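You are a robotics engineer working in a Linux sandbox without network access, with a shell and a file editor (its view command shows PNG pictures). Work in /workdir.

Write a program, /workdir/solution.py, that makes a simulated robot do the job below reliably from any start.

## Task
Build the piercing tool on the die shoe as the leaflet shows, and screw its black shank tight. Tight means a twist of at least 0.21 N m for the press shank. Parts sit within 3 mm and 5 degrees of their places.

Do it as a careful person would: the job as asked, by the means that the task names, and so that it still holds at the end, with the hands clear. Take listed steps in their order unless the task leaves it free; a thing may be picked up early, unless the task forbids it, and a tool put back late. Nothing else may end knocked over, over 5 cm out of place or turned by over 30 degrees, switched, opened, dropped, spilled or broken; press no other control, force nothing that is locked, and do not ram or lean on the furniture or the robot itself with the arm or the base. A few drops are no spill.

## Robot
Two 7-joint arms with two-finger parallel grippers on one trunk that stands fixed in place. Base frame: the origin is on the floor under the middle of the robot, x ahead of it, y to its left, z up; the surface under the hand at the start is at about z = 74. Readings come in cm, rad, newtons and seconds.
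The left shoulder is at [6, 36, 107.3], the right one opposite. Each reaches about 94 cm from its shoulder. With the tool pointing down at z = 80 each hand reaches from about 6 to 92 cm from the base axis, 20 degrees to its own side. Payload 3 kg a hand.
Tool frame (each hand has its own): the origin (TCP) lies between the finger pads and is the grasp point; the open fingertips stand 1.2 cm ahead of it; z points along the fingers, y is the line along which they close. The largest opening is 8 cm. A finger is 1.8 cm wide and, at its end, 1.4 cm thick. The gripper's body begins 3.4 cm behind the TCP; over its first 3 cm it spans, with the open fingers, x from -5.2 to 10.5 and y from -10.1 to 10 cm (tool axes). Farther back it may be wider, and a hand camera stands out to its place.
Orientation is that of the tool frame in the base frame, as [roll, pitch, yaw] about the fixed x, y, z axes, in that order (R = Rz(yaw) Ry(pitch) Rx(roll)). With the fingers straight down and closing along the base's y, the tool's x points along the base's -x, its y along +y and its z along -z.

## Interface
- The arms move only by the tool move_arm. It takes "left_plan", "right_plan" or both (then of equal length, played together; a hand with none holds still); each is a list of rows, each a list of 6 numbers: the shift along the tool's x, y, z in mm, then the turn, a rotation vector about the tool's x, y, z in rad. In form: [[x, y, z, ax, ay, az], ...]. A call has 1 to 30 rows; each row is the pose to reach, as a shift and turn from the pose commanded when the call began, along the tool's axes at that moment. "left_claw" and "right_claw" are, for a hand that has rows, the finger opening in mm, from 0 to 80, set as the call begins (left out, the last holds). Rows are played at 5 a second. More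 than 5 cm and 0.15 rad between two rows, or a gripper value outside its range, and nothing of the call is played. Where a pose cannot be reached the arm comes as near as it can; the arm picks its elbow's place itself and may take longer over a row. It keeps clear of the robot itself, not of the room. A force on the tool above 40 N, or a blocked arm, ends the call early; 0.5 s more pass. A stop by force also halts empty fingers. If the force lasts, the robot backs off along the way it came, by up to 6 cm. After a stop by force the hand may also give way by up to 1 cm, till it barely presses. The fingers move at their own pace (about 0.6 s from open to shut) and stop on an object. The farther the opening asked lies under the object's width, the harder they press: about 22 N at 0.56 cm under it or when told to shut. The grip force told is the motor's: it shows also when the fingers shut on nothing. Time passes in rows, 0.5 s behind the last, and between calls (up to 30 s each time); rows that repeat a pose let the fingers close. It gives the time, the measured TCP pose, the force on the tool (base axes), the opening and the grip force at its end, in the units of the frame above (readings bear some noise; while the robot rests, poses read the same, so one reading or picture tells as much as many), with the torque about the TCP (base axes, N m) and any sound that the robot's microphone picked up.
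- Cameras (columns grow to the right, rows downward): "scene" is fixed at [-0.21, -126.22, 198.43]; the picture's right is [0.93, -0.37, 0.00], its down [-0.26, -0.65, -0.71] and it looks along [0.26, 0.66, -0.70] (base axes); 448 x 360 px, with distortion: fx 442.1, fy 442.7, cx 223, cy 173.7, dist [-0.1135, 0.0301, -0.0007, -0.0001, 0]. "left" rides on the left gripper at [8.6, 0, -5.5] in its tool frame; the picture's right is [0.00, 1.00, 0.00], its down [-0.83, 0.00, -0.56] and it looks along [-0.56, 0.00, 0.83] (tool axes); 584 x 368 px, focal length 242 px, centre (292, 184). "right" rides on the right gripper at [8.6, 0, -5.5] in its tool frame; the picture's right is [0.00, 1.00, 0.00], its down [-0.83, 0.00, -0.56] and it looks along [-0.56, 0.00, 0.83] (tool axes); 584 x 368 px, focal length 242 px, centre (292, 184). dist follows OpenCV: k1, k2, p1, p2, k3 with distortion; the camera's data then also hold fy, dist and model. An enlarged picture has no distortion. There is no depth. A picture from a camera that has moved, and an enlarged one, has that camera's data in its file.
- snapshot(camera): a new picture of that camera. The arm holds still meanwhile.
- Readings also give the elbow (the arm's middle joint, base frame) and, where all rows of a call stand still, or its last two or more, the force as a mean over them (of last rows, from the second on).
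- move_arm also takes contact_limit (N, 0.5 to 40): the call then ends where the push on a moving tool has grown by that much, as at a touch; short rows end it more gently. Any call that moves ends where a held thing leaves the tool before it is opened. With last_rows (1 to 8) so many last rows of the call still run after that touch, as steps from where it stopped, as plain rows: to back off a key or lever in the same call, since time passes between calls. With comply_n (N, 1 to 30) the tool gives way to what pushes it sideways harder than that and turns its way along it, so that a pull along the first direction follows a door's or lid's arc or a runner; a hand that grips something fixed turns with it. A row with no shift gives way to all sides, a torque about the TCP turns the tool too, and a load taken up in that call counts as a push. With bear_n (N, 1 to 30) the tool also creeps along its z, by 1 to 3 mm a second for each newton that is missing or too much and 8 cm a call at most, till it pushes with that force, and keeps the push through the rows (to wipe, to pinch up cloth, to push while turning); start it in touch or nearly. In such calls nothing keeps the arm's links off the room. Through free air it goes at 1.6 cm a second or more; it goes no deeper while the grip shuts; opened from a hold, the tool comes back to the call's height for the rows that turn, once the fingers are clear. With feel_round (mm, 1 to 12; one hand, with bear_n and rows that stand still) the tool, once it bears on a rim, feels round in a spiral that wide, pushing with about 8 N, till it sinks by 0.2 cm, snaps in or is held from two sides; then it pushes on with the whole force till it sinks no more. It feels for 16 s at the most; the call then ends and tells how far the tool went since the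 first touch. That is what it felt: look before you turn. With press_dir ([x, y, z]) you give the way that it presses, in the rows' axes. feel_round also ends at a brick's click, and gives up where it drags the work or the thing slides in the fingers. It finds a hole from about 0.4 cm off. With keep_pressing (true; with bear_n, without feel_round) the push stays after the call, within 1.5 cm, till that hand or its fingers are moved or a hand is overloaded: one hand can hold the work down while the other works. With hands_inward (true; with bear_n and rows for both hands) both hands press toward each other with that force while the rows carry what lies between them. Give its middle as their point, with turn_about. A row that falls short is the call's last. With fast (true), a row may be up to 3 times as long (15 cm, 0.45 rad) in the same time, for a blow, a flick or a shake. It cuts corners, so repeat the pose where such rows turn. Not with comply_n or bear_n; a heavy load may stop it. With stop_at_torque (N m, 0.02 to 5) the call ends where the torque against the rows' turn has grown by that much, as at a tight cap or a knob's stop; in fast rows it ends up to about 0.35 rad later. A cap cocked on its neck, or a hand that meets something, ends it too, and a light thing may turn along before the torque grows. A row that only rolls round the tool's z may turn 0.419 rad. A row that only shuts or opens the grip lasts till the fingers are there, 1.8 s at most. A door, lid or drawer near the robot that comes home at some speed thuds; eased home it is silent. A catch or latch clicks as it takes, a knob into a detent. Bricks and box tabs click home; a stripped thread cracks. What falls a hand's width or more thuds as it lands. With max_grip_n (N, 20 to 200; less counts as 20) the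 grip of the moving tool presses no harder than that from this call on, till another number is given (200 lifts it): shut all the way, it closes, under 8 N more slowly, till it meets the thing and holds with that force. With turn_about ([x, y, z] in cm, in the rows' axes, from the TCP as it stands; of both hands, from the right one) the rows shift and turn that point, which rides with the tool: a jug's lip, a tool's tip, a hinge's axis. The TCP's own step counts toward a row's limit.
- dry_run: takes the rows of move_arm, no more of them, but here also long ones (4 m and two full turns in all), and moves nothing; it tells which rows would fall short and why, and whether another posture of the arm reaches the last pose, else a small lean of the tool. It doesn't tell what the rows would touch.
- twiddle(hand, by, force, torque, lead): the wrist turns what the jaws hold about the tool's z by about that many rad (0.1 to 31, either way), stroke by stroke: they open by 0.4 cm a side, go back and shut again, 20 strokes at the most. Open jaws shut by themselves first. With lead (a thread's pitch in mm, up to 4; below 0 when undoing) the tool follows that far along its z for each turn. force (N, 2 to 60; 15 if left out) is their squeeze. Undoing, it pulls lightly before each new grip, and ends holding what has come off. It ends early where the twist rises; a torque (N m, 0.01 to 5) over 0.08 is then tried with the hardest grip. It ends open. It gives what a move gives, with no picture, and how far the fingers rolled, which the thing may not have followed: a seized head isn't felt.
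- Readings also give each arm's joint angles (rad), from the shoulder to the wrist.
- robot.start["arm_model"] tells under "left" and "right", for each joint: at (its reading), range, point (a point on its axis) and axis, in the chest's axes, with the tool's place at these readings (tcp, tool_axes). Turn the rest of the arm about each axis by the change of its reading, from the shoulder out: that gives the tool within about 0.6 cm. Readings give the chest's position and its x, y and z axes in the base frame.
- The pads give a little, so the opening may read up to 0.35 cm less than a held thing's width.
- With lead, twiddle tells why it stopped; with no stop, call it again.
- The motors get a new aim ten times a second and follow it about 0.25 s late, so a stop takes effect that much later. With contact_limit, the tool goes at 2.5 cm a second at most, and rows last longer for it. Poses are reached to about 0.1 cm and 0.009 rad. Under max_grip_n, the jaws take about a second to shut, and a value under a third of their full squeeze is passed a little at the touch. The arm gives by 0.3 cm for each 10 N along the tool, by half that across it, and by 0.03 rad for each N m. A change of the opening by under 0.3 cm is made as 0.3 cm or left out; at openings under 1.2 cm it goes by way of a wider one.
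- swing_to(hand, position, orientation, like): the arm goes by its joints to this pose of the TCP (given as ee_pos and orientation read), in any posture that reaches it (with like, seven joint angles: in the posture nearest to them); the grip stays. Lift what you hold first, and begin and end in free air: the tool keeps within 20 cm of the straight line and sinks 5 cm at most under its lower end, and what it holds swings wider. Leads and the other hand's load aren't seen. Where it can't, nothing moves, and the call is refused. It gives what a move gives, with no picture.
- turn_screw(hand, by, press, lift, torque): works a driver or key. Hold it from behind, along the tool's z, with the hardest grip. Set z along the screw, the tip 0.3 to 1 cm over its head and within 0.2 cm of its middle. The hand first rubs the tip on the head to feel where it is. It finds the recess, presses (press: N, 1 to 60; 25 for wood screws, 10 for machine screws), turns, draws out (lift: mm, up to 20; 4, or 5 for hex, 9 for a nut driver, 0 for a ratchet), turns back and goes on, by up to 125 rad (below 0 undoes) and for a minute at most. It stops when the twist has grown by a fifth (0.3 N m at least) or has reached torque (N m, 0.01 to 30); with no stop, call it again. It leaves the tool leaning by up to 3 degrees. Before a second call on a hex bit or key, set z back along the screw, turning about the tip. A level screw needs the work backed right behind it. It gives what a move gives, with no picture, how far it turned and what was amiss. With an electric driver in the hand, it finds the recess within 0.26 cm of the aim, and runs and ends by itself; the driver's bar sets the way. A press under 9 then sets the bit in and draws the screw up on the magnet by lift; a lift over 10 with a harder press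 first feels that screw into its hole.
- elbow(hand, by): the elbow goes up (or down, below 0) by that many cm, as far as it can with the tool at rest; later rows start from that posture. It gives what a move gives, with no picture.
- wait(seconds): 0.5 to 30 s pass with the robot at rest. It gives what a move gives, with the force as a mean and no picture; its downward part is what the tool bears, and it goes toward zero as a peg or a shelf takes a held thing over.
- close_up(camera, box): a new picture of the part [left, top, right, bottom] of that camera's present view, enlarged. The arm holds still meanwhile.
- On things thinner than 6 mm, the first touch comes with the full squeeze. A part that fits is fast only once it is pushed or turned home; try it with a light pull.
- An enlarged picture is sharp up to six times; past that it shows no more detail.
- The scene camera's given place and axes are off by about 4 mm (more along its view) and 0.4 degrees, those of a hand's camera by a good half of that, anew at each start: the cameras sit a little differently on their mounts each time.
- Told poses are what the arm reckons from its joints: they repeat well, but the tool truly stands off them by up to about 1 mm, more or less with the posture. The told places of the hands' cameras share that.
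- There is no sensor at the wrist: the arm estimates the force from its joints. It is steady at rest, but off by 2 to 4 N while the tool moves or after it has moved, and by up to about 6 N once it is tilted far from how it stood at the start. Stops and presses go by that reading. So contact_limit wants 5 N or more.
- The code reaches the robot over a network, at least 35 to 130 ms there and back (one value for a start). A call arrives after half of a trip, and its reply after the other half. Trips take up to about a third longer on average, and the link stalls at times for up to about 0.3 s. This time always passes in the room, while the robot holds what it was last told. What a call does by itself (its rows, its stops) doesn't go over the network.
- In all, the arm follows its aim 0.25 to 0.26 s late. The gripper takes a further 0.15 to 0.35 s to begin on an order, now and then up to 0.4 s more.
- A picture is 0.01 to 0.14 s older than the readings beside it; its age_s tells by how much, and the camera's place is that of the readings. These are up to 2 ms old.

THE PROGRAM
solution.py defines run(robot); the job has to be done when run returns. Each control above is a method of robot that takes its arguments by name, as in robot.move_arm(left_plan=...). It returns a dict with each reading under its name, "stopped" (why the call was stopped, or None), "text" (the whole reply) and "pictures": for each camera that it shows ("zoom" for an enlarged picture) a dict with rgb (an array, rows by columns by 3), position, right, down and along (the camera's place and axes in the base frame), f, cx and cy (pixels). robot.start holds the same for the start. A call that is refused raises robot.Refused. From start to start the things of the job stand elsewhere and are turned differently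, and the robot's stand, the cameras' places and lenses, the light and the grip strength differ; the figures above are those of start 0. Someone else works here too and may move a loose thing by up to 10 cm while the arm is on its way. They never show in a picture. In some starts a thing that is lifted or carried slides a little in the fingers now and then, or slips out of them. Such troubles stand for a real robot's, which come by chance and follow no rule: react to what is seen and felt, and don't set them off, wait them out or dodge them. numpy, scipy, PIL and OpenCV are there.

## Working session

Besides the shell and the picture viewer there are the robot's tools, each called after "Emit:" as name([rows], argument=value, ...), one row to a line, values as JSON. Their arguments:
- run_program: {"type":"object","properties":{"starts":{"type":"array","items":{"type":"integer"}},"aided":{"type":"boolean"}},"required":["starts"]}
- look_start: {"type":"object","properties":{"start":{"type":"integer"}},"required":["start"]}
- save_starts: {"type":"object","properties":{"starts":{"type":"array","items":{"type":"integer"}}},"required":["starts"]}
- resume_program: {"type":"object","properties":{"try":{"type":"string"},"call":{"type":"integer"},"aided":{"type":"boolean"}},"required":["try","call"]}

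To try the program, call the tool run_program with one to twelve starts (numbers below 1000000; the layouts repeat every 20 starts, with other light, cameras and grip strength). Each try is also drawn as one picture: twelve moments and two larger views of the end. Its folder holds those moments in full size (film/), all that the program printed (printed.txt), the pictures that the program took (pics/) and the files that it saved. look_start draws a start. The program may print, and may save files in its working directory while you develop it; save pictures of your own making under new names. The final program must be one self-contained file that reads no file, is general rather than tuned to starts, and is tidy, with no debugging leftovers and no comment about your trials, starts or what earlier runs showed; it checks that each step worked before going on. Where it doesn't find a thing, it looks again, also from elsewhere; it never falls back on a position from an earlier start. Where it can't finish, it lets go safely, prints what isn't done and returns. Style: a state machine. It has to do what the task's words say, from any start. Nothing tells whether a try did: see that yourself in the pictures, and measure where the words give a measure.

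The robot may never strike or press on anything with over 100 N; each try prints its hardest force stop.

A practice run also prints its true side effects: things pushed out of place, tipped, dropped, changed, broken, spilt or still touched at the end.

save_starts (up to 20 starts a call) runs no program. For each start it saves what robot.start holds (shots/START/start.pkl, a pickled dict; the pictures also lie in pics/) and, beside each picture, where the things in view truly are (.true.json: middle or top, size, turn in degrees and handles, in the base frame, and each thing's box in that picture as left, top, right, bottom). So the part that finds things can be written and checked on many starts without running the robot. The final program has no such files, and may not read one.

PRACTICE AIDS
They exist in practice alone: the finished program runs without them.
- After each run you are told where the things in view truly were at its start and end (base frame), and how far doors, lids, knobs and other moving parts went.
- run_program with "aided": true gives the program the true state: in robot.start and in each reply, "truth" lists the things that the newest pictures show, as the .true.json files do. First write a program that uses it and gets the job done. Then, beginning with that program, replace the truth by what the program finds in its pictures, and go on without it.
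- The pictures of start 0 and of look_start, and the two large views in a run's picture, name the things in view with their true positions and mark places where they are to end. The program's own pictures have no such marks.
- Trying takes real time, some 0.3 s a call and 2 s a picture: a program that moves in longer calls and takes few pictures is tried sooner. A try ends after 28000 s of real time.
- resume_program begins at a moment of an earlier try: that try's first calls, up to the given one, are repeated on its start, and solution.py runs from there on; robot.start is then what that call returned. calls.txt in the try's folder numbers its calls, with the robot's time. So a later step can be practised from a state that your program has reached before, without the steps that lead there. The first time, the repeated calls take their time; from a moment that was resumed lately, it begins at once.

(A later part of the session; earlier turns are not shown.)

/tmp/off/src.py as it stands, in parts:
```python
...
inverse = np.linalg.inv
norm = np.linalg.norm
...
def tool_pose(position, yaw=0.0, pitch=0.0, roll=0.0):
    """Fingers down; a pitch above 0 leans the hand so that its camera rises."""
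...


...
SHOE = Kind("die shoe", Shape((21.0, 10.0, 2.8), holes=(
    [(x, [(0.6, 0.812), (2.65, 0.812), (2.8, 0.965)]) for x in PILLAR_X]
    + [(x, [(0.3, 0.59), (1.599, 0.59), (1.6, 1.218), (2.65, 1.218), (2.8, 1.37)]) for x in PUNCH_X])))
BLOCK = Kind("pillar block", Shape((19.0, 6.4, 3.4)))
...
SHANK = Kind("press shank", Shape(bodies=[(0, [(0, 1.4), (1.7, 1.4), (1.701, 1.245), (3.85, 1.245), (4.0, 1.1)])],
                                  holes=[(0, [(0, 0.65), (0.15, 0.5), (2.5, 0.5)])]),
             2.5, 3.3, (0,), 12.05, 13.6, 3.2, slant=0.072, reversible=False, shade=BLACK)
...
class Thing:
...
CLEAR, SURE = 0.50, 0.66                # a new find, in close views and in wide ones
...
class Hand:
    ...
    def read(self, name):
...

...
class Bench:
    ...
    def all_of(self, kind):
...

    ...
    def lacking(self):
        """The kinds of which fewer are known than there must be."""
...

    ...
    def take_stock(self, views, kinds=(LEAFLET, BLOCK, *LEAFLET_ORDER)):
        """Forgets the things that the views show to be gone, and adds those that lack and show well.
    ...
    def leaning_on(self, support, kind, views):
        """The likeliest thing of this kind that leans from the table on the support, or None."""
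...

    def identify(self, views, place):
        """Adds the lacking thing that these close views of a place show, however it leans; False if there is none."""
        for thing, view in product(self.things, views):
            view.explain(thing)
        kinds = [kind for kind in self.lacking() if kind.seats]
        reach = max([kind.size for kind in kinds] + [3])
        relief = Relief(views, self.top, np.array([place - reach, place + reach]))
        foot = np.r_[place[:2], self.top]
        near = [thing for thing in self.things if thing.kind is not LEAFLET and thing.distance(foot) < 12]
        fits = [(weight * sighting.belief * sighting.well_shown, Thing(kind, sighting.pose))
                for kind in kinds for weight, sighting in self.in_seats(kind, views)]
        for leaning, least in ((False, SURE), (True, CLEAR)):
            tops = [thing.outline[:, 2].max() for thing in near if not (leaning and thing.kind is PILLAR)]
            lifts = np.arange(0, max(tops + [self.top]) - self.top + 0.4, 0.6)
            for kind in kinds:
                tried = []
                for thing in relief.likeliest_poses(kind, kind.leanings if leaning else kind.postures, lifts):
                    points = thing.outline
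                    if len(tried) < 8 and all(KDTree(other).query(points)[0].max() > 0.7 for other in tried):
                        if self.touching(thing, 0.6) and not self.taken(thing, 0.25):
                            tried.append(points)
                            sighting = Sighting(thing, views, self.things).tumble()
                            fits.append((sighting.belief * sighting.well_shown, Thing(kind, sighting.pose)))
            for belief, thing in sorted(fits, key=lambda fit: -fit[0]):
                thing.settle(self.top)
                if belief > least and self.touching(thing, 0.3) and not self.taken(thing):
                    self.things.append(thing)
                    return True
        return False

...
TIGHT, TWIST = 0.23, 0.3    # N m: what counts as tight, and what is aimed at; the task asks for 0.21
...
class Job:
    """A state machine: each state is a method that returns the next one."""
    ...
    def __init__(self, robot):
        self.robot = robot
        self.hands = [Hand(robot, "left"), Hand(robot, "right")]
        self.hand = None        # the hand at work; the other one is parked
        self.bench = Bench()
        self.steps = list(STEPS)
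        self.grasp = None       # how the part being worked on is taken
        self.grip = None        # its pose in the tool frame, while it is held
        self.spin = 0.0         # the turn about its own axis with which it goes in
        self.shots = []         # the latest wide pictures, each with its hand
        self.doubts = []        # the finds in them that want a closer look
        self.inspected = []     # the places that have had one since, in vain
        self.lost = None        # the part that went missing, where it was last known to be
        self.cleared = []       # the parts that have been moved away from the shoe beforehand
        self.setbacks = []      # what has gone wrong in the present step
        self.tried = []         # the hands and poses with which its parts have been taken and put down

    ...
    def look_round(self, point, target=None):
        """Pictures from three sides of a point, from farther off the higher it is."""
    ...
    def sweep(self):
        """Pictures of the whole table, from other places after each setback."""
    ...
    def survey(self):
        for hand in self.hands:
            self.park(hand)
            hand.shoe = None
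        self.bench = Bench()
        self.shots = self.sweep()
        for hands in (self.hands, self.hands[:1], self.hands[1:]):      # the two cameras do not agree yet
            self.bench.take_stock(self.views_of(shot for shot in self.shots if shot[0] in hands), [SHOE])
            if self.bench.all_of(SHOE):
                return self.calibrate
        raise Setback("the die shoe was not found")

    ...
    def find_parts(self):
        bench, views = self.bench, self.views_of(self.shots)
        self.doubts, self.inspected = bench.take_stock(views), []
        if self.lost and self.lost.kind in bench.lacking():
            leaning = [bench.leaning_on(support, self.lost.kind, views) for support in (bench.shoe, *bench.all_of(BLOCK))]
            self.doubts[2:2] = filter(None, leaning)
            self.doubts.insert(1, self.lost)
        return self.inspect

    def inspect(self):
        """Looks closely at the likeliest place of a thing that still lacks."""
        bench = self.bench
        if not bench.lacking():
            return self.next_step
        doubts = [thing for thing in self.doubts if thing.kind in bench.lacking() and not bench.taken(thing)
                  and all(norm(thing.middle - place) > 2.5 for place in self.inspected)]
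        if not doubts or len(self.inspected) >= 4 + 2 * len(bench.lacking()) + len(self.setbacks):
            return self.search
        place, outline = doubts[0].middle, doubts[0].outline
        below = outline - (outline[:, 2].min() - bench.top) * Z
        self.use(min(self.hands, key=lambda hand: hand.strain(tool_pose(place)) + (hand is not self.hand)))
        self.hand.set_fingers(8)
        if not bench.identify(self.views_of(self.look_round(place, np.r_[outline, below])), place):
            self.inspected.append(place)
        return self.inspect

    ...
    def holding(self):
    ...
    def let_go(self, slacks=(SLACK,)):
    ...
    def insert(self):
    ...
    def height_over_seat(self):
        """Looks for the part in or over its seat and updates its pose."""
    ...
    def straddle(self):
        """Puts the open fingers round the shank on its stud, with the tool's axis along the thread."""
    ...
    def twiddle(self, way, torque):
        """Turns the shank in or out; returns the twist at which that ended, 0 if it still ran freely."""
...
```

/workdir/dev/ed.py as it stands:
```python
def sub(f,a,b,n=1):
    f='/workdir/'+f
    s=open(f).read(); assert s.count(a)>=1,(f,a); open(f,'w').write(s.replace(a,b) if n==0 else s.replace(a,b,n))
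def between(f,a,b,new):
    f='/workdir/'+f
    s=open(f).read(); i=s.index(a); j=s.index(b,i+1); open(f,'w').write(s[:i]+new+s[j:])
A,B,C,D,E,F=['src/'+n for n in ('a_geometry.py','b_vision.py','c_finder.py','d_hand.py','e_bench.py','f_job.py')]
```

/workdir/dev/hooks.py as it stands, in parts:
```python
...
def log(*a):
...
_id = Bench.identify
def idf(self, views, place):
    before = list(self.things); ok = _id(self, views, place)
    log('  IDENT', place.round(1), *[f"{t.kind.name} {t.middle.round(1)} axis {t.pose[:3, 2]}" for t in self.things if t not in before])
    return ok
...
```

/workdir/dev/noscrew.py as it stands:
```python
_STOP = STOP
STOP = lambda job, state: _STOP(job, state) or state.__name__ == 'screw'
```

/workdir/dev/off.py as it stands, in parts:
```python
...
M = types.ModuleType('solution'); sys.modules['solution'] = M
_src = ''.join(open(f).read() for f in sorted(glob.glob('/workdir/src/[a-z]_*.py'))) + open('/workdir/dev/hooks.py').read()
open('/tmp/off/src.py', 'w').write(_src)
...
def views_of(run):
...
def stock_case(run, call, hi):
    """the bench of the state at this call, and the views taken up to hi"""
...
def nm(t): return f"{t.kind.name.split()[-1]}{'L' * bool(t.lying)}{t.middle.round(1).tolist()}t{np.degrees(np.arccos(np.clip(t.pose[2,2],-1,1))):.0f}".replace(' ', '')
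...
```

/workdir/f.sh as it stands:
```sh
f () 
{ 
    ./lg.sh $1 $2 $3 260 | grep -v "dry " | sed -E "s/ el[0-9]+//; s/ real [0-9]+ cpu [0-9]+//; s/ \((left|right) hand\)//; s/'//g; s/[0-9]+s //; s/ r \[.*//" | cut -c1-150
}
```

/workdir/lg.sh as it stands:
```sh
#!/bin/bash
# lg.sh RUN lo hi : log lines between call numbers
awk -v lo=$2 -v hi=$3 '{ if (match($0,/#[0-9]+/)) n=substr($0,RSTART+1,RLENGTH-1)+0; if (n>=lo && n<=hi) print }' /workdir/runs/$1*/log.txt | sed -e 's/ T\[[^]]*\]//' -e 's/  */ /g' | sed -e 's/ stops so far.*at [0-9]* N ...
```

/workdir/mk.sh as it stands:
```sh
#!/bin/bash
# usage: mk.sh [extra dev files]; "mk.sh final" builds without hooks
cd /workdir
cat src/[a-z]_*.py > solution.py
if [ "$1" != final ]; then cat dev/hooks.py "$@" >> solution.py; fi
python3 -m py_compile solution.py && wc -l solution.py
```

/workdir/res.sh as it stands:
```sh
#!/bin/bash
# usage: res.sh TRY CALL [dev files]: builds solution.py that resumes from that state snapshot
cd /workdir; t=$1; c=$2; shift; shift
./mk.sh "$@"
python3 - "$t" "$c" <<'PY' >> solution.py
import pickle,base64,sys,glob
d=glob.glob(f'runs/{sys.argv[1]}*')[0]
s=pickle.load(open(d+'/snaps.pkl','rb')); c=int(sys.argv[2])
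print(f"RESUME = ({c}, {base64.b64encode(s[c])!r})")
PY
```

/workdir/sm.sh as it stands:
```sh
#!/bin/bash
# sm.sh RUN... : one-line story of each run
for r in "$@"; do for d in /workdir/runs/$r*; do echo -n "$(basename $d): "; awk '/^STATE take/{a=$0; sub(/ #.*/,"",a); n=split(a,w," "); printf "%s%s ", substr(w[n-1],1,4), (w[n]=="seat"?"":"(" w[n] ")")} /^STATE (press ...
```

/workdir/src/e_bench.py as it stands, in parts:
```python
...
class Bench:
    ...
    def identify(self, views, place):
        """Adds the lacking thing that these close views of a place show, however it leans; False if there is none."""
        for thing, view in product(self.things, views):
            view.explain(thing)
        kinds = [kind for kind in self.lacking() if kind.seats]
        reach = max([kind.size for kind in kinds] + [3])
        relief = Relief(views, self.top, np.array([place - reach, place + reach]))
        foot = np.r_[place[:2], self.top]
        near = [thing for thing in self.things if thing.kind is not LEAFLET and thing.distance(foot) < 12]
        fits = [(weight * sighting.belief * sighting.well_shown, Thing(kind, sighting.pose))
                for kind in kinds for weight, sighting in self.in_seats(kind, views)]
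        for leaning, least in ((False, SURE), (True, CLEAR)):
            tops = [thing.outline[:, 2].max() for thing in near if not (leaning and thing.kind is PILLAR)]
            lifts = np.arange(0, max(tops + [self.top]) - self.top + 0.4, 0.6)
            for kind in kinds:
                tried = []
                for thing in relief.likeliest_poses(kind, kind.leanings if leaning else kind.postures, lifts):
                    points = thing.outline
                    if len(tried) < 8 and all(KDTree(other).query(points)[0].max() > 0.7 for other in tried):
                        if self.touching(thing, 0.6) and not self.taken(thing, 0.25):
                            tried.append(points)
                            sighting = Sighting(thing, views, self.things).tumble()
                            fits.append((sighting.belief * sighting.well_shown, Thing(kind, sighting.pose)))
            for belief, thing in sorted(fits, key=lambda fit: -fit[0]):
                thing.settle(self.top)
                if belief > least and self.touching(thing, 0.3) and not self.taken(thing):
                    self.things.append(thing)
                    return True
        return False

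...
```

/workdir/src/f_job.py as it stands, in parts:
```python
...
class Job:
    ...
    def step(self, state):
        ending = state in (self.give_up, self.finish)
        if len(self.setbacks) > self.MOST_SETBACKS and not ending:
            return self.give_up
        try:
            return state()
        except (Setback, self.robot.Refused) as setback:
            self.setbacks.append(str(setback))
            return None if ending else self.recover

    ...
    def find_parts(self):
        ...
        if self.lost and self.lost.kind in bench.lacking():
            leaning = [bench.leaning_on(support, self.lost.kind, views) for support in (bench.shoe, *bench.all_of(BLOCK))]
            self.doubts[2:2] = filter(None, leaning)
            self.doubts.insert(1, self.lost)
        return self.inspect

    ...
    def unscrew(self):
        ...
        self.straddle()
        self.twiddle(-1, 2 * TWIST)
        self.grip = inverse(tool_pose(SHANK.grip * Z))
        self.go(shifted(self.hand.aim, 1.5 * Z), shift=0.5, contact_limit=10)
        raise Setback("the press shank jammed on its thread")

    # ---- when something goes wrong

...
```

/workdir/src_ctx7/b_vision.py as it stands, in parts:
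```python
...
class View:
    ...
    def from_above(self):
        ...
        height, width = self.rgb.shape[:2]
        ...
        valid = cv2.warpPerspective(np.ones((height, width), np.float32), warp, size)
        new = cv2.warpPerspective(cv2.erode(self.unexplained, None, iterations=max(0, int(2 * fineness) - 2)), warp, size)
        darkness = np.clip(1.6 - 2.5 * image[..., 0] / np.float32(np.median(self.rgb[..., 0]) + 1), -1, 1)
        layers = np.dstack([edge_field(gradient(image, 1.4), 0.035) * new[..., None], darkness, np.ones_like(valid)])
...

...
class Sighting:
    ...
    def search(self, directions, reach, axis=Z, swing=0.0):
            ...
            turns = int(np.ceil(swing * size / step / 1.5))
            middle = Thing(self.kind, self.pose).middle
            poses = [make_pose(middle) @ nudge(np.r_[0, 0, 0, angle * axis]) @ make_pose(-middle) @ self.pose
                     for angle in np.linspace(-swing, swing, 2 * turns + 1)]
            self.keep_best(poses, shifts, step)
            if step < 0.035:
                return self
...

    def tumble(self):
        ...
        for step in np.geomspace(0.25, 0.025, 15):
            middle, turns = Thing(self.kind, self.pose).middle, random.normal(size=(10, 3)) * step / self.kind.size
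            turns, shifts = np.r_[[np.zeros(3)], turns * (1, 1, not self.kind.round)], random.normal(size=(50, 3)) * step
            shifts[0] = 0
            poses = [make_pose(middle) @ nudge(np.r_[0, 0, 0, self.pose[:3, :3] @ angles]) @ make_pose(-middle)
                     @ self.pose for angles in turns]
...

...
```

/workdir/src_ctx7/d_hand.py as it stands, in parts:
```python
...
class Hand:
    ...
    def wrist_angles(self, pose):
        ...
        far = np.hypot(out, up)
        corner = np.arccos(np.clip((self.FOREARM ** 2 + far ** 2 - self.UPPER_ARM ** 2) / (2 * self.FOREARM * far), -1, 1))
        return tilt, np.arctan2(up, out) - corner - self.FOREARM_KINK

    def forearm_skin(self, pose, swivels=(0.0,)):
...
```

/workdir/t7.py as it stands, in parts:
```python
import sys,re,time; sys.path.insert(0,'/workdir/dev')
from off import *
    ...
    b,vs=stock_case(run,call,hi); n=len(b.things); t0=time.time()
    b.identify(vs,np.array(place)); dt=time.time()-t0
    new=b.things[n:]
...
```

```bash
cd /workdir && cat > /tmp/e3.py <<'E'
import sys; sys.path.insert(0,'/workdir/dev')
from ed import *
sub(E, "def identify(self, views, place):", "def identify(self, views, place, guesses):")
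sub(E, "if len(tried) < 8 and all(", "if len(tried) < guesses and all(")
sub(F, "        if not bench.identify(self.views_of(self.look_round(place, np.r_[outline, below])), place):\n            self.inspected.append(place)\n",
"""        views = self.views_of(self.look_round(place, np.r_[outline, below]))
        if not bench.identify(views, place, min(48, 8 + 16 * self.searches)):
            self.inspected.append(place)
""")
sub(F, """        self.doubts, self.inspected = bench.take_stock(views), []
""", """        self.barren, self.inspected = self.barren + self.inspected, []
        self.doubts = sorted(bench.take_stock(views),
                             key=lambda thing: sum(norm(thing.middle - place) < 2.5 for place in self.barren))
""")
sub(F, """        self.lost = None  """, """        self.barren = []        # and those that had one in vain before
        self.searches = 0       # how often the whole table has been searched for what lacks now
        self.lost = None  """)
sub(F, """        if not bench.lacking():
            return self.next_step
""", """        if not bench.lacking():
            self.searches = 0
            return self.next_step
""")
sub(F, """        self.shots = self.sweep()
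        return self.find_parts

    def look_at""", """        self.shots = self.sweep()
        self.searches += 1
        return self.find_parts

    def look_at""")
sub('dev/hooks.py', "def idf(self, views, place):", "def idf(self, views, place, *a):")
sub('dev/hooks.py', "_id(self, views, place)", "_id(self, views, place, *a)")
sub('t7.py', "np.array(place))", "np.array(place),8)")
E
python3 /tmp/e3.py; cat > t12.py <<'E'
import sys,re,time; sys.path.insert(0,'/workdir/dev')
from off import *
for g in (24,40):
 for a,bb,place in ((620,634,(58.5,-13.3,75.3)),(651,659,(56.2,-11.1,77.5))):
  b,vs=stock_case('042_start85',a,bb); n=len(b.things); t0=time.time()
  print(g,M._id(b,vs,np.array(place),g),[nm(t) for t in b.things[n:]],time.time()-t0)
E
python3 t12.py
```

```text
24 True ['punchL[57.5,-11.2,77.0]t143'] 37.87731623649597
24 False [] 38.363303661346436
40 True ['punchL[57.5,-11.2,77.0]t143'] 58.41425347328186
40 True ['punchL[57.5,-11.2,77.0]t143'] 62.015623331069946
```

```bash
cd /workdir && cat > /tmp/e4.py <<'E'
import sys; sys.path.insert(0,'/workdir/dev')
from ed import *
sub(E, "def identify(self, views, place, guesses):", "def identify(self, views, place, leaning_guesses):")
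sub(E, "for leaning, least in ((False, SURE), (True, CLEAR)):", "for leaning, guesses, least in ((False, 8, SURE), (True, leaning_guesses, CLEAR)):")
sub(F, "min(48, 8 + 16 * self.searches)", "min(48, 12 + 20 * self.searches)")
E
python3 /tmp/e4.py; ./res.sh 040_start85 584 dev/noscrew.py
```

```text
2002 solution.py
```

Emit:
resume_program(try="040_start85", call=584)

```text
start 85: the program ran to its end; ended at 2009 s after 393 calls; force stops 0; side effects: die shank is still touched; picture: runs/043_start85/film.png
truly, at the start (base frame, cm): guide pillar middle [62.8, 30.0, 80.8], turned -92.0 degrees; die button middle [60.5, 40.5, 75.2], turned 143.0 degrees; bronze pillar collar middle [77.1, 27.3, 74.8], turned 156.0 degrees; red rubber spring middle [44.2, 38.2, 75.5], turned 172.0 degrees; piercing punch middle [36.6, 22.0, 77.1], turned -61.0 degrees; guide pillar middle [62.6, 25.2, 80.8], turned -92.0 degrees; die button middle [43.2, -2.8, 75.2], turned -5.0 degrees; bronze pillar collar middle [53.9, 17.7, 74.8], turned -162.0 degrees; red rubber spring middle [53.1, 10.7, 75.5], turned 78.0 degrees; piercing punch middle [47.7, 13.1, 77.1], turned -164.0 degrees; yellow stripper plate middle [38.6, -28.9, 74.5], turned 74.0 degrees; punch plate middle [48.2, -29.8, 76.6], turned -98.0 degrees; blue top plate middle [63.0, -29.2, 74.6], turned 131.0 degrees; press shank middle [42.2, -12.8, 75.4], turned -143.0 degrees; leaflet middle [85.1, -11.8, 87.3], turned -82.0 degrees; die shoe middle [52.0, -5.0, 75.4], turned -90.0 degrees
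truly, at the end (base frame, cm): guide pillar middle [52.0, -12.0, 80.8], turned -131.0 degrees; red rubber spring middle [52.0, 2.0, 80.9], turned -143.0 degrees; guide pillar middle [52.0, 2.0, 80.8], turned -30.0 degrees; red rubber spring middle [52.0, -12.0, 80.9], turned 137.0 degrees; yellow stripper plate middle [52.0, -5.0, 78.9], turned 90.0 degrees; punch plate middle [52.0, -5.0, 85.0], turned -90.0 degrees; blue top plate middle [52.0, -5.0, 85.5], turned 90.0 degrees; press shank middle [52.0, -5.0, 88.7], turned -140.0 degrees; die shoe middle [52.0, -5.0, 75.4], turned -90.0 degrees; pillar block middle [62.5, 22.8, 75.7], turned -92.0 degrees; leaflet middle [85.1, -11.8, 87.3], turned -82.0 degrees
```

```bash
cd /workdir; ./sm.sh 043; . ./f.sh; f 043_start85 584 1000 | grep -vE "^ *#|STATE inspect" | cut -c1-150 | head -60; ./res.sh 040_start89 239 dev/noscrew.py
```

```text
043_start85: i i i i i i i i s i i i i i i i i i s i i i i i punc(move) punc(stand) punc plat shan(move) [press shank slipped out #914] i i shan(move) shan(stand) shan 
STATE recover piercing punch seat #584
STATE find_parts #592
 STOCK gone new doubts punch[60.1,21.1,80.5] punch[60.3,25.2,80.5] punch[51.1,-40.7,77.1] punch[53.6,-36.3,77.1]
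 IDENT [60.1 21.1 80.5]
 IDENT [52. -7.8 93.2]
 IDENT [60.3 25.2 80.5]
 IDENT [ 58.5 -13.3 75.3]
 IDENT [66.1 12.7 75.5]
 IDENT [ 51.1 -40.7 77.1]
 IDENT [ 53.6 -36.3 77.1]
STATE search #659
STATE find_parts #686
 STOCK gone new doubts punch[61.0,25.9,80.5] punchL[47.2,43.5,74.7] punch[31.3,-33.3,77.1] punchL[49.9,38.4,74.7]
 IDENT [47.2 43.5 74.7]
 IDENT [52. -7.8 93.2]
 IDENT [ 31.3 -33.3 77.1]
 IDENT [ 58.6 -13.5 75.4]
 IDENT [49.9 38.4 74.7]
 IDENT [88. 46.4 74.7]
 IDENT [60.7 36.2 74.7]
 IDENT [47.3 39.4 74.7]
STATE search #764
STATE find_parts #791
 STOCK gone new doubts punchL[75.8,11.3,74.7] punchL[49.1,37.9,74.7] punch[50.3,-43.4,77.1] punchL[49.6,39.1,74.7]
 IDENT [75.8 11.3 74.7]
 IDENT [52. -7.8 93.2]
 IDENT [ 50.3 -43.4 77.1]
 IDENT [ 58.1 -14.9 75.3] piercing punch [ 57.5 -11.2 77. ] axis [ 0.6 0.06 -0.8 ]
STATE next_step #827
STATE approach piercing punch move #828
 SEE measure piercing punch sc 0.62 n [194] at [ 55.57 -11.38 79.49] d [-0.03 0.05 -0. ]
STATE take piercing punch move #831
 SEE measure piercing punch sc 0.59 n [193] at [ 55.57 -11.38 79.48] d [ 0. -0. -0.]
STATE put_down piercing punch move #837
STATE next_step piercing punch move #843
STATE approach piercing punch stand #845
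 SEE measure piercing punch sc 0.83 n [176] at [42.74 22.1 74.48] d [ 0.17 0.01 -0.01]
STATE take piercing punch stand #848
 SEE measure piercing punch sc 0.84 n [163] at [42.78 22.1 74.46] d [ 0.04 -0. -0.02]
STATE put_down piercing punch stand #854
STATE next_step piercing punch stand #859
STATE approach piercing punch seat #860
 SEE measure piercing punch sc 0.88 n [168] at [48.73 34.24 73.99] d [ 0.07 -0. 0. ]
STATE take piercing punch seat #863
 SEE measure piercing punch sc 0.89 n [172] at [48.74 34.22 73.99] d [ 0.01 -0.01 0. ]
STATE carry piercing punch seat #869
STATE line_up piercing punch seat #871
 GRIP [-0.05 -0.01 6.33] was [ 0.02 -0. 6.32] turn [ 1.19 -0.48 -0.02]
STATE insert piercing punch seat #874
STATE check piercing punch seat #877
 SEE height_over_seat piercing punch sc 0.67 n [105] at [52.08 -7.69 78.65] d [-0.02 0.07 0.11]
STATE next_step piercing punch seat #878
STATE approach blue top plate seat #881
 SEE measure blue top plate sc 0.94 n [233, 244] at [ 62.93 -29.2 73.98] d [0.31 0.08 0.02]
STATE take blue top plate seat #885
 SEE measure blue top plate sc 0.87 n [226, 239] at [ 62.93 -29.21 73.94] d [ 0.01 -0.01 -0.04]
STATE carry blue top plate seat #892
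STATE line_up blue top plate seat #894
 GRIP [0.07 0.02 1.39] was [0.07 0. 1.4 ] turn [-0.17 -0.08 0.07]
STATE insert blue top plate seat #897
2002 solution.py
```

Emit:
resume_program(try="040_start89", call=239)

```text
start 89: the program ran to its end; ended at 883 s after 276 calls; force stops 0; side effects: die shank is still touched; picture: runs/044_start89/film.png
truly, at the start (base frame, cm): guide pillar middle [65.8, 27.2, 80.8], turned -81.0 degrees; die button middle [70.4, 1.1, 75.2], turned 80.0 degrees; bronze pillar collar middle [77.1, 4.7, 74.8], turned -131.0 degrees; red rubber spring middle [75.2, 17.7, 75.5], turned -164.0 degrees; piercing punch middle [80.4, 36.8, 77.1], turned 41.0 degrees; guide pillar middle [66.6, 22.5, 80.8], turned -81.0 degrees; die button middle [52.2, 5.2, 75.2], turned 80.0 degrees; bronze pillar collar middle [57.2, 17.3, 74.8], turned 177.0 degrees; red rubber spring middle [48.4, 18.3, 75.5], turned -94.0 degrees; piercing punch middle [49.5, 34.7, 77.1], turned 74.0 degrees; yellow stripper plate middle [51.0, -15.7, 74.5], turned 107.0 degrees; punch plate middle [55.8, -41.1, 76.6], turned 118.0 degrees; blue top plate middle [73.0, -31.8, 74.6], turned 126.0 degrees; press shank middle [54.0, -28.5, 75.4], turned -179.0 degrees; pillar block middle [67.0, 20.1, 75.7], turned -81.0 degrees; die shoe middle [62.0, -5.0, 75.4], turned -90.0 degrees
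truly, at the end (base frame, cm): guide pillar middle [62.0, 2.0, 80.8], turned -31.0 degrees; die button middle [62.0, -7.8, 76.8], turned 114.0 degrees; bronze pillar collar middle [62.0, -12.0, 77.6], turned -115.0 degrees; red rubber spring middle [61.9, -12.0, 80.9], turned -165.0 degrees; piercing punch middle [62.0, -7.7, 81.7], turned 11.0 degrees; guide pillar middle [62.0, -12.0, 80.8], turned -30.0 degrees; die button middle [62.0, -2.2, 76.8], turned 166.0 degrees; bronze pillar collar middle [62.0, 2.0, 77.6], turned 176.0 degrees; red rubber spring middle [62.0, 2.0, 80.9], turned -15.0 degrees; piercing punch middle [62.0, -2.2, 81.7], turned 44.0 degrees; yellow stripper plate middle [62.0, -5.0, 78.9], turned 90.0 degrees; punch plate middle [62.0, -5.0, 85.0], turned 90.0 degrees; blue top plate middle [61.9, -4.9, 85.5], turned 90.0 degrees; press shank middle [62.0, -5.0, 88.7], turned -44.0 degrees; die shoe middle [62.0, -5.0, 75.4], turned -90.0 degrees; pillar block middle [67.0, 20.1, 75.7], turned -81.0 degrees
```

```bash
cd /workdir && ./sm.sh 044; ./res.sh 040_start80 98 dev/noscrew.py
```

```text
044_start89: plat(move) pill pill coll coll plat spri spri plat punc punc plat shan(stand) shan 
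2002 solution.py
```

Emit:
resume_program(try="040_start80", call=98)

```text
start 80: the program ran to its end; ended at 784 s after 388 calls; force stops 0; side effects: die shank is still touched; picture: runs/045_start80/film.png
truly, at the start (base frame, cm): guide pillar middle [45.6, 15.7, 80.8], turned -124.0 degrees; die button middle [23.7, 17.6, 75.2], turned 143.0 degrees; bronze pillar collar middle [25.9, -16.8, 74.8], turned 118.0 degrees; red rubber spring middle [55.8, 16.8, 75.5], turned 99.0 degrees; piercing punch middle [31.0, -6.5, 77.1], turned -14.0 degrees; guide pillar middle [42.9, 11.7, 80.8], turned -124.0 degrees; die button middle [60.0, 2.1, 75.2], turned -27.0 degrees; bronze pillar collar middle [37.4, 29.7, 74.8], turned -125.0 degrees; red rubber spring middle [26.9, 7.6, 75.5], turned -51.0 degrees; piercing punch middle [52.1, 27.1, 77.1], turned 173.0 degrees; yellow stripper plate middle [56.0, -10.5, 74.5], turned 107.0 degrees; punch plate middle [35.8, -40.0, 76.6], turned -71.0 degrees; blue top plate middle [54.7, -43.8, 74.6], turned 174.0 degrees; press shank middle [31.4, -18.2, 75.4], turned -101.0 degrees; die shoe middle [42.0, -15.0, 75.4], turned -90.0 degrees; leaflet middle [75.9, -7.1, 87.3], turned -87.0 degrees
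truly, at the end (base frame, cm): guide pillar middle [42.0, -22.0, 80.8], turned 135.0 degrees; red rubber spring middle [41.9, -8.0, 80.9], turned 143.0 degrees; guide pillar middle [41.9, -8.0, 80.8], turned 146.0 degrees; die button middle [42.0, -17.8, 76.8], turned 165.0 degrees; red rubber spring middle [42.0, -22.0, 80.9], turned -156.0 degrees; yellow stripper plate middle [42.0, -15.0, 78.9], turned 90.0 degrees; punch plate middle [41.9, -15.0, 85.0], turned -90.0 degrees; blue top plate middle [41.9, -15.0, 85.5], turned -90.0 degrees; press shank middle [41.9, -15.0, 88.7], turned 141.0 degrees; die shoe middle [42.0, -15.0, 75.4], turned -90.0 degrees; pillar block middle [41.5, 9.7, 75.7], turned -124.0 degrees; leaflet middle [75.9, -7.1, 87.3], turned -87.0 degrees
```

```bash
cd /workdir && ./sm.sh 045; grep -B6 REFUSED runs/040_start89/log.txt | cut -c1-150; grep "STATE screw" runs/044_start89/log.txt; cat > dev/jam.py <<'E'

# practice only: treats the first tightening as a jam
_screw, _jam = Job.screw, [1]
def screw(self):
    if _jam:
        _jam.pop(); self.straddle(); self.twiddle(1, TWIST); self.let_go(); self.height_over_seat()
        return self.unscrew
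    return _screw(self)
screw.__name__ = 'screw'; Job.screw = screw
E
awk 'length>120{print FILENAME":"FNR": "length}' src/*.py; tail -3 runs/044_start89/calls.txt | cut -c1-200
```

```text
045_start80: i i butt <press> butt(move) butt(stand) butt <press> pill pill coll coll plat spri spri plat punc punc plat shan(move) shan(stand) shan 
    #186 340s  l  p[70.41  1.13 79.69] a[-0.01 -0.2  -0.56] F[-0.9  1.1  0.4] T[-0.1   0.06 -0.01] o3.59 g0.2 el120
    #187 342s  l {'contact_limit': 12} p[70.35  1.2  76.64] a[-0.01  0.   -0.36] F[-0.3  0.4 -0.4] T[ 0.01 -0.03  0.07] o3.59 g0.0 el118
    #188 343s  l {'left_claw': 0.0, 'max_grip_n': 200} p[70.38  1.2  76.61] a[ 0.    0.4  -0.16] F[0.  0.7 0.1] T[0.05 0.06 0.06] o2.32 g24.9 el118
    #189 345s  l  p[70.36  1.17 80.11] a[ 0.    0.4  -0.16] F[-0.8 -0.1 -2.8] T[ 0.15  0.08 -0.06] o2.32 g24.6 el120
STATE carry die button seat #189 real 486 cpu 91
    #191 347s  l  p[67.28 -2.14 81.78] a[-0.29  0.3   0.36] F[-0.7  1.2  0.3] T[-0.16  0.07  0.1 ] o0.0 g19.3 el122 stopped in row 5 (left hand): the 
REFUSED move_arm row 1 steps farther than a row can; nothing moved
STATE screw press shank seat #515 real 600 cpu 71
src/b_vision.py:71: 122
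src/b_vision.py:214: 121
src/d_hand.py:55: 123
src/f_job.py:181: 122
513 878.4 s move_arm
514 879.2 s move_arm
515 882.5 s move_arm
```

```bash
cd /workdir && ./res.sh 044_start89 515 dev/jam.py
```

```text
2009 solution.py
```

Emit:
resume_program(try="044_start89", call=515)

```text
start 89: the program ran to its end; ended at 1232 s after 49 calls; force stops 1, the hardest at 40 N; side effects: none; picture: runs/046_start89/film.png
truly, at the start (base frame, cm): guide pillar middle [65.8, 27.2, 80.8], turned -81.0 degrees; die button middle [70.4, 1.1, 75.2], turned 80.0 degrees; bronze pillar collar middle [77.1, 4.7, 74.8], turned -131.0 degrees; red rubber spring middle [75.2, 17.7, 75.5], turned -164.0 degrees; piercing punch middle [80.4, 36.8, 77.1], turned 41.0 degrees; guide pillar middle [66.6, 22.5, 80.8], turned -81.0 degrees; die button middle [52.2, 5.2, 75.2], turned 80.0 degrees; bronze pillar collar middle [57.2, 17.3, 74.8], turned 177.0 degrees; red rubber spring middle [48.4, 18.3, 75.5], turned -94.0 degrees; piercing punch middle [49.5, 34.7, 77.1], turned 74.0 degrees; yellow stripper plate middle [51.0, -15.7, 74.5], turned 107.0 degrees; punch plate middle [55.8, -41.1, 76.6], turned 118.0 degrees; blue top plate middle [73.0, -31.8, 74.6], turned 126.0 degrees; press shank middle [54.0, -28.5, 75.4], turned -179.0 degrees; pillar block middle [67.0, 20.1, 75.7], turned -81.0 degrees; die shoe middle [62.0, -5.0, 75.4], turned -90.0 degrees
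truly, at the end (base frame, cm): guide pillar middle [62.1, 2.0, 80.8], turned -29.0 degrees; bronze pillar collar middle [62.0, -12.0, 77.6], turned -117.0 degrees; red rubber spring middle [61.9, -12.0, 80.9], turned -165.0 degrees; piercing punch middle [62.0, -7.8, 81.7], turned 7.0 degrees; guide pillar middle [61.9, -12.0, 80.8], turned -30.0 degrees; bronze pillar collar middle [62.0, 2.0, 77.6], turned 172.0 degrees; red rubber spring middle [62.1, 2.0, 80.9], turned -15.0 degrees; piercing punch middle [62.1, -2.3, 81.7], turned 42.0 degrees; yellow stripper plate middle [62.0, -5.0, 78.9], turned 89.0 degrees; punch plate middle [62.0, -5.1, 85.0], turned 88.0 degrees; blue top plate middle [73.0, -31.8, 74.6], turned 124.0 degrees; press shank middle [62.0, -5.1, 88.1], turned -47.0 degrees
```

```bash
cd /workdir && ./lg.sh 046 515 600 300 | grep -v "dry " | cut -c1-270; sed -n 455,475p runs/046_start89/calls.txt | cut -c1-120; sed -n 455,475p runs/044_start89/calls.txt | cut -c1-120
```

```text
STATE screw press shank seat #515 real 0 cpu 1
 #516 878s l {'left_claw': 37.0} p[61.94 -4.97 90.67] a[-0. 0.2 0.16] F[0.2 1.1 1.1] o3.7 g0.0 el128
 #517 879s l {'contact_limit': 12} p[62.07 -4.95 89.97] a[0.01 0.2 0.16] F[0.3 0.3 0.8] o3.7 g0.1 el128
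 #518 944s twiddle l {'hand': 'left', 'by': 31, 'force': 22, 'torque': 0.3, 'lead': 1.5} p[61.95 -4.86 89.54] a[ 1.92 -0.7 -1.06] F[-0.2 0.7 0.6] o3.97 g0.0 el125 fingers rolled: 20.071 strokes: 7
 #519 945s l {'left_claw': 32.0} p[61.95 -4.86 89.54] a[ 1.92 -0.7 -1.06] F[-0.2 0.8 0.6] o3.17 g0.0 el125
 #520 946s l p[61.93 -4.86 95.55] a[ 1.92 -0.7 -1.06] F[ 0. 1. -0.9] o3.17 g0.1 el127
 SEE height_over_seat press shank sc 0.76 n [225] at [61.96 -4.83 86.18] d [-0.1 0.16 0.14] r [0.5 0.42 0. ]
STATE unscrew press shank seat #521 real 221 cpu 1
 #522 948s l {'left_claw': 37.0} p[61.94 -4.85 95.53] a[ 1.92 -0.7 -1.06] F[ 0. 1. -0.9] o3.67 g0.0 el127
 #523 950s l p[62.04 -5.05 92.49] a[1.91 0. 0.16] F[0. 0.7 0. ] o3.67 g0.1 el126
 #524 952s l {'contact_limit': 12} p[62.07 -4.99 89.5 ] a[1.92 0. 0.16] F[-0.5 -0.1 1.2] o3.67 g0.1 el125
 #525 1019s twiddle l {'hand': 'left', 'by': -31, 'force': 22, 'torque': 0.6, 'lead': -1.5} p[62.06 -4.88 89.89] a[1.05 0. 0.16] F[-0.5 0.7 -0.5] o3.9 g0.1 el128 fingers rolled: -17.977 strokes: 6
 #526 1020s l {'contact_limit': 10} p[62.06 -4.86 91.44] a[ 1.05 0. -0.06] F[-0.7 0.3 -1.5] o3.9 g0.1 el128
SETBACK the press shank slipped out
STATE recover press shank seat #526 real 468 cpu 1
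 #527 1021s l {'left_claw': 39.0} p[62.06 -4.86 91.41] a[1.05 0. 0.16] F[-0.8 0.3 -1.6] o3.9 g0.1 el128
 #528 1022s l p[62.09 -4.91 99.99] a[1.05 0. 0.16] F[ 1.4 0.9 -0.8] o3.9 g0.0 el131
 #529 1024s l p[ 63.78 -11.6 104.4 ] a[ 0.26 26.3 0.36] F[-0.5 -0.9 -1. ] o3.9 g0.0 el116 left hand out of reach, approached as far as the arm can: row 7 (row 7: the arm is stretched; short by 0.3 cm and 0.017 rad)
 #530 1029s l p[ 38.18 62.12 109.14] a[-0.01 0. -0.86] F[ 0.6 -0.9 0.4] o3.9 g0.1 el139
 #531 1034s l p[ 62.64 -8.68 106.17] a[-0. 32.5 -0.56] F[-0.3 0.2 -0.4] o3.9 g0.1 el116 left hand out of reach, approached as far as the arm can: row 19 (row 19: the arm is stretched; short by 1.5 cm and 0.0 rad)
 #533 1035s l p[ 62.66 -8.53 106.16] a[-0. 32.6 -0.36] F[-0.6 -0.4 -1.4] o3.9 g0.0 el116 left hand out of reach, approached as far as the arm can: row 1 (row 1: the arm is stretched; short by 3.5 cm and 0.035 rad)
 #534 1041s l p[ 38.19 61.94 109.38] a[-0. 0.2 0.06] F[-0.2 0.1 0.2] o3.9 g0.1 el139
 #535 1045s l p[ 68.59 3.48 105.92] a[ 0. 36.7 0.16] F[0.3 0.4 0.3] o3.9 g0.0 el117 left hand out of reach, approached as far as the arm can: row 16 (row 16: the arm is stretched; short by 1.1 cm and 0.0 rad)
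 #537 1048s l p[ 64.8 4.28 106.26] a[-0. 30. 0.26] F[-0.2 0.3 -1.6] o3.9 g0.0 el129
STATE find_parts #538 real 486 cpu 1
 STOCK gone new doubts shank[62.0,-5.0,88.3] shank[65.9,1.2,78.8] shank[62.1,-5.0,88.1] shankL[69.7,-25.1,75.4]
STATE inspect #538 real 493 cpu 9
 #539 1057s l {'left_claw': 80.0} p[ 64.79 4.28 106.23] a[-0. 30.2 0.16] F[-0.3 0.5 -1.6] o8.0 g0.1 el129
 #540 1058s l p[ 64.79 4.28 106.23] a[-0. 30.2 0.16] F[-0.3 0.5 -1.6] o8.0 g0.1 el129
 #541 1060s l p[ 64.29 -6.21 105.88] a[ 0. 32.8 0.06] F[ 1.2 -1.3 0.2] o8.0 g0.1 el116 left hand out of reach, approached as far as the arm can: row 3 (row 3: the arm is stretched; short by 0.5 cm and 0.0 rad)
 #542 1065s l p[ 38.08 62.15 109.17] a[ 0. 0.2 -0.66] F[ 0.4 -0.4 -1. ] o8.0 g0.1 el139
 #543 1069s l p[ 62.36 -9.18 105.65] a[-0. 32.6 -0.16] F[-0.8 0.6 -1.2] o8.0 g0.0 el117 left hand out of reach, approached as far as the arm can: row 19 (row 19: the arm is stretched; short by 1.1 cm and 0.0 rad)
 #545 1070s l p[ 62.42 -9.05 105.66] a[-0. 32.8 -0.16] F[-1. 0.8 -0.9] o8.0 g0.0 el117 left hand out of reach, approached as far as the arm can: row 1 (row 1: the arm is stretched; short by 3.6 cm and 0.035 rad)
 #546 1075s l p[ 37.77 62.01 109.43] a[-0. -0.2 -0.56] F[ 1.4 -0.7 -0.8] o8.0 g0.0 el139
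 #547 1079s l p[ 68.4 2.98 105.72] a[ 0. 36.7 -0.16] F[-0.2 0.2 0.2] o8.0 g0.0 el116 left hand out of reach, approached as far as the arm can: row 16 (row 16: the arm is stretched; short by 0.6 cm and 0.0 rad)
 #549 1081s l p[ 64.49 4.06 105.85] a[ 0. 30.5 0.16] F[ 0.1 -0.8 0.3] o8.0 g0.0 el129
 IDENT [62. -5. 88.3] press shank [62. -5. 88.5] axis [ 0. -0. 1.]
STATE inspect #550 real 522 cpu 15
STATE next_step #550 real 522 cpu 15
STATE resume press shank seat #550 real 522 cpu 15
 #551 1092s l p[ 37.95 62.06 109.44] a[0. 0.2 0.16] F[-0.7 0.7 0.2] o8.0 g0.0 el139
STATE screw press shank seat #551 real 527 cpu 15
 #552 1093s r {'right_claw': 37.0} p[ 77.43 -70.1 101.83] a[ 1.03 -0.2 -0.16] F[-0.2 0.8 -0.3] o3.7 g0.1 el114
 #553 1100s r p[ 63.8 -12.66 93.41] a[ 0.12 -0.3 0.04] F[ 0. -1. -1.3] o3.7 g0.0 el133
 #554 1102s r p[62.04 -5.02 92.87] a[ 0.01 -0.2 -0.16] F[0.5 1. 0.1] o3.7 g0.1 el132
 #555 1104s r {'contact_limit': 12} p[62.05 -4.96 89.83] a[-0. 0. -0.16] F[-0.2 2.1 -0.4] o3.7 g0.1 el131
 #556 1167s twiddle r {'hand': 'right', 'by': 31, 'force': 22, 'torque': 0.3, 'lead': 1.5} p[62.04 -5.05 89.48] a[-1.76 0.4 -0.36] F[ 0.2 -0.4 -1.7] o3.88 g0.1 el131 fingers rolled: 17.453 strokes: 7
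 #557 1198s twiddle r {'hand': 'right', 'by': 31, 'force': 22, 'torque': 0.3, 'lead': 1.5} p[61.97 -5.05 89.44] a[-0. -0.5 -0.16] F[-0.7 -0.7 -1.5] o2.45 g7.3 el131 stopped: the force on the tool passed its limit at 40 N (the readings are from after the stop); the comma
 #558 1211s twiddle r {'hand': 'right', 'by': 31, 'force': 22, 'torque': 0.3, 'lead': 1.5} p[62. -5.05 89.44] a[-0.26 -0.6 -0.04] F[-0.9 1.7 -0.2] o3.84 g0.2 el131 fingers rolled: 0.035 strokes: 2 stopped: the twist at the wrist rose to the torque asked for
 #559 1224s twiddle r {'hand': 'right', 'by': 31, 'force': 22, 'torque': 0.3, 'lead': 1.5} p[62.02 -5.04 89.44] a[-0.7 -0.5 -0.04] F[-0.5 1.7 -0.9] o3.86 g0.1 el131 fingers rolled: 0.384 strokes: 2 stopped: the twist at the wrist rose to the torque asked for
 #560 1226s r {'right_claw': 32.0} p[62.02 -5.04 89.44] a[-0.7 -0.5 -0.04] F[-0.3 1.5 -1.1] o3.15 g0.0 el131
 #561 1227s r p[61.95 -5.05 95.46] a[-0.7 -0.5 -0.04] F[-0.8 1.1 -2. ] o3.15 g0.0 el133
 SEE height_over_seat press shank sc 0.80 n [200] at [62.06 -5.07 86. ] d [-0. -0.09 -0.02] r [-0.35 -0.37 0. ]
STATE check press shank seat #562 real 914 cpu 16
 SEE height_over_seat press shank sc 0.80 n [198] at [62.08 -5.07 85.99] d [ 0.01 -0.09 -0.03] r [-0.46 -0.56 0. ]
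STATE next_step press shank seat #563 real 914 cpu 16
STATE finish press shank seat #563 real 914 cpu 16
 #564 1232s r p[ 38.14 -62.13 109.25] a[ 0. -0.2 0.66] F[-2.2 2.7 -0.4] o3.15 g0.0 el136
455 776.1 s move_arm
456 779.8 s move_arm
457 781.3 s move_arm
458 782.7 s move_arm
459 782.8 s close_up
460 788.7 s move_arm
461 788.9 s dry_run
462 790.1 s move_arm
463 795.1 s move_arm
464 795.2 s close_up
465 795.3 s close_up
466 797.0 s move_arm
467 797.1 s close_up
468 797.2 s close_up
469 798.3 s move_arm
470 800.3 s move_arm
471 802.0 s move_arm
472 803.6 s move_arm
473 804.0 s dry_run
474 805.6 s move_arm
475 805.7 s close_up
455 776.8 s move_arm
456 780.4 s move_arm
457 781.6 s move_arm
458 783.0 s move_arm
459 783.1 s close_up
460 789.2 s move_arm
461 789.3 s dry_run
462 791.3 s move_arm
463 796.3 s move_arm
464 796.4 s close_up
465 796.5 s close_up
466 798.2 s move_arm
467 798.3 s close_up
468 798.4 s close_up
469 799.5 s move_arm
470 801.5 s move_arm
471 803.2 s move_arm
472 804.8 s move_arm
473 805.2 s dry_run
474 809.1 s move_arm
475 809.1 s close_up
```

View /workdir/runs/046_start89/film.png

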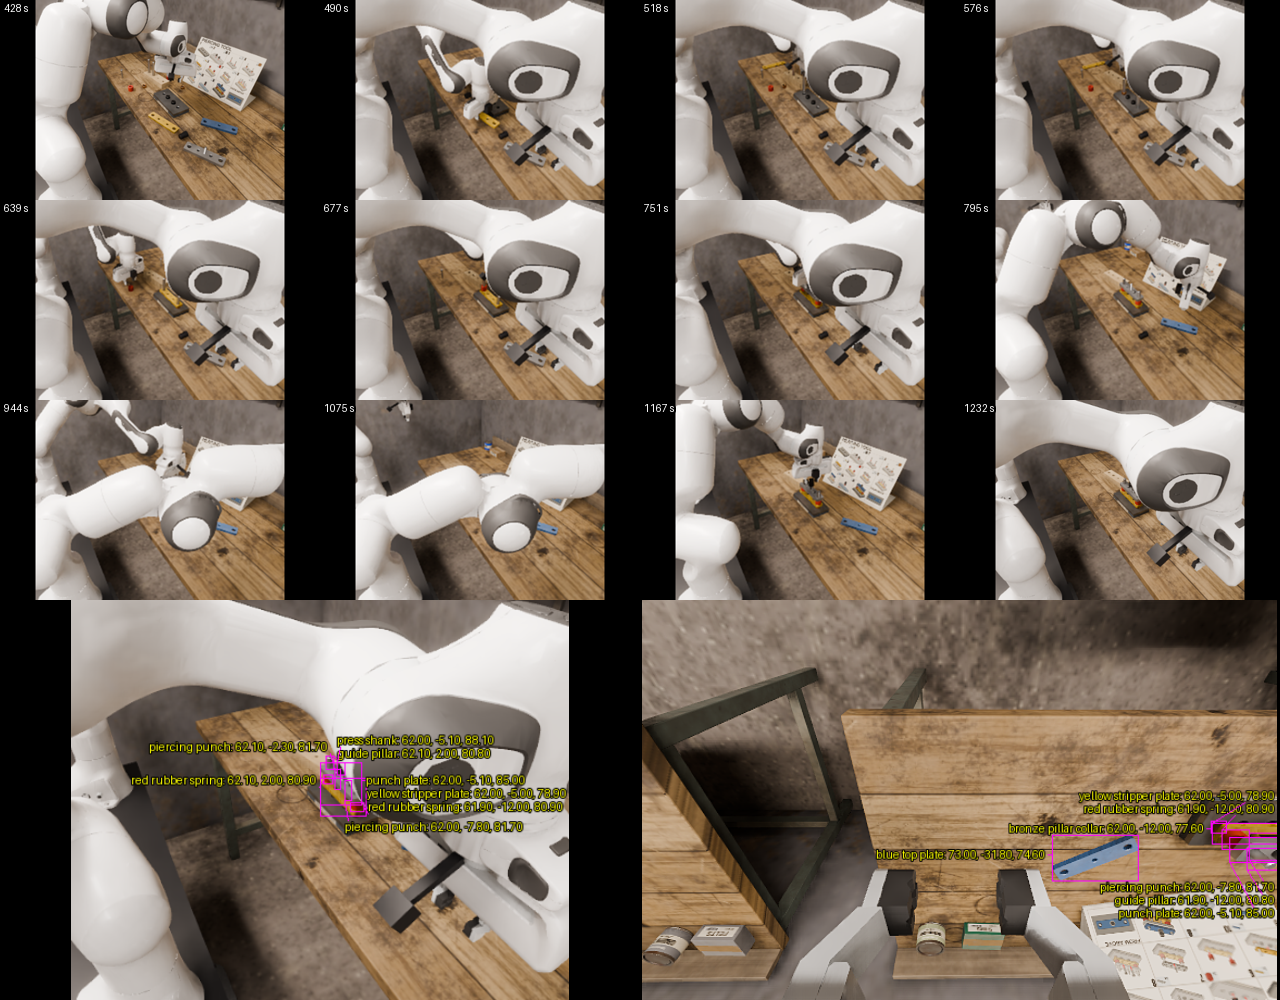

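```bash
cd /workdir && cat > /tmp/e5.py <<'E'
import sys; sys.path.insert(0,'/workdir/dev')
from ed import *
sub(F, """        self.twiddle(-1, 2 * TWIST)
        self.grip = inverse(tool_pose(SHANK.grip * Z))
""", """        self.grip = inverse(tool_pose(SHANK.grip * Z))
        for _ in range(4):
            if not self.holding():
                self.twiddle(-1, 2 * TWIST)
""")
sub(F, """            leaning = [bench.leaning_on(support, self.lost.kind, views) for support in (bench.shoe, *bench.all_of(BLOCK))]
            self.doubts[2:2] = filter(None, leaning)
""", """            supports = bench.all_of(SHOE) + bench.all_of(BLOCK)
            self.doubts[2:2] = filter(None, (bench.leaning_on(support, self.lost.kind, views) for support in supports))
""")
sub(B, """        new = cv2.warpPerspective(cv2.erode(self.unexplained, None, iterations=max(0, int(2 * fineness) - 2)), warp, size)
""", """        new = cv2.erode(self.unexplained, None, iterations=max(0, int(2 * fineness) - 2))
        new = cv2.warpPerspective(new, warp, size)
""")
sub(B, """            middle, turns = Thing(self.kind, self.pose).middle, random.normal(size=(10, 3)) * step / self.kind.size
            turns, shifts = np.r_[[np.zeros(3)], turns * (1, 1, not self.kind.round)], random.normal(size=(50, 3)) * step
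            shifts[0] = 0
""", """            middle = Thing(self.kind, self.pose).middle
            turns = random.normal(size=(11, 3)) * (1, 1, not self.kind.round) * step / self.kind.size
            shifts = random.normal(size=(50, 3)) * step
            turns[0] = shifts[0] = 0
""")
sub(D, """        corner = np.arccos(np.clip((self.FOREARM ** 2 + far ** 2 - self.UPPER_ARM ** 2) / (2 * self.FOREARM * far), -1, 1))
        return tilt, np.arctan2(up, out) - corner - self.FOREARM_KINK
""", """        cosine = (self.FOREARM ** 2 + far ** 2 - self.UPPER_ARM ** 2) / (2 * self.FOREARM * far)
        return tilt, np.arctan2(up, out) - np.arccos(np.clip(cosine, -1, 1)) - self.FOREARM_KINK
""")
sub(F, """        except (Setback, self.robot.Refused) as setback:
""", """        except (Setback, self.robot.Refused, ValueError) as setback:      # the last from a fit that breaks down
""")
E
python3 /tmp/e5.py; awk 'length>120{print FILENAME":"FNR": "length}' src/*.py; python3 t7.py; python3 - <<'E'
s=open('/workdir/dev/hooks.py').read()
if '_step = Job.step' not in s:
    s+='''
def _wrap_step(self, state):
    def inner():
        try: return state()
        except ValueError: log(traceback.format_exc()); raise
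    return _step(self, state if state in (self.give_up, self.finish) else inner)
_step = Job.step; Job.step = _wrap_step
'''
open('/workdir/dev/hooks.py','w').write(s)
E
./mk.sh
```

```text
035_start37 465 3 [23, 23, 23] 10s [('plate[39.5,-20.8,76.8]t6', np.float64(0.88))]
035_start37 457 3 [17, 16, 17] 9s [('plate[39.5,-20.9,76.8]t5', np.float64(0.84))]
035_start41 90 3 [42, 41, 42] 4s [('button[46.6,7.9,77.4]t0', np.float64(0.67))]
035_start42 694 3 [37, 37, 37] 6s [('springL[57.2,7.9,75.6]t90', np.float64(0.45))]
035_start37 68 3 [34, 32, 33] 9s [('shankL[33.8,-8.4,75.4]t94', np.float64(0.54))]
035_start42 547 3 [34, 34, 34] 3s [('springL[27.9,11.6,75.6]t90', np.float64(0.71))]
035_start43 176 3 [12, 12, 12] 3s [('button[37.1,-3.1,78.0]t0', np.float64(0.86))]
035_start43 755 3 [11, 12, 11] 14s []
2011 solution.py
```

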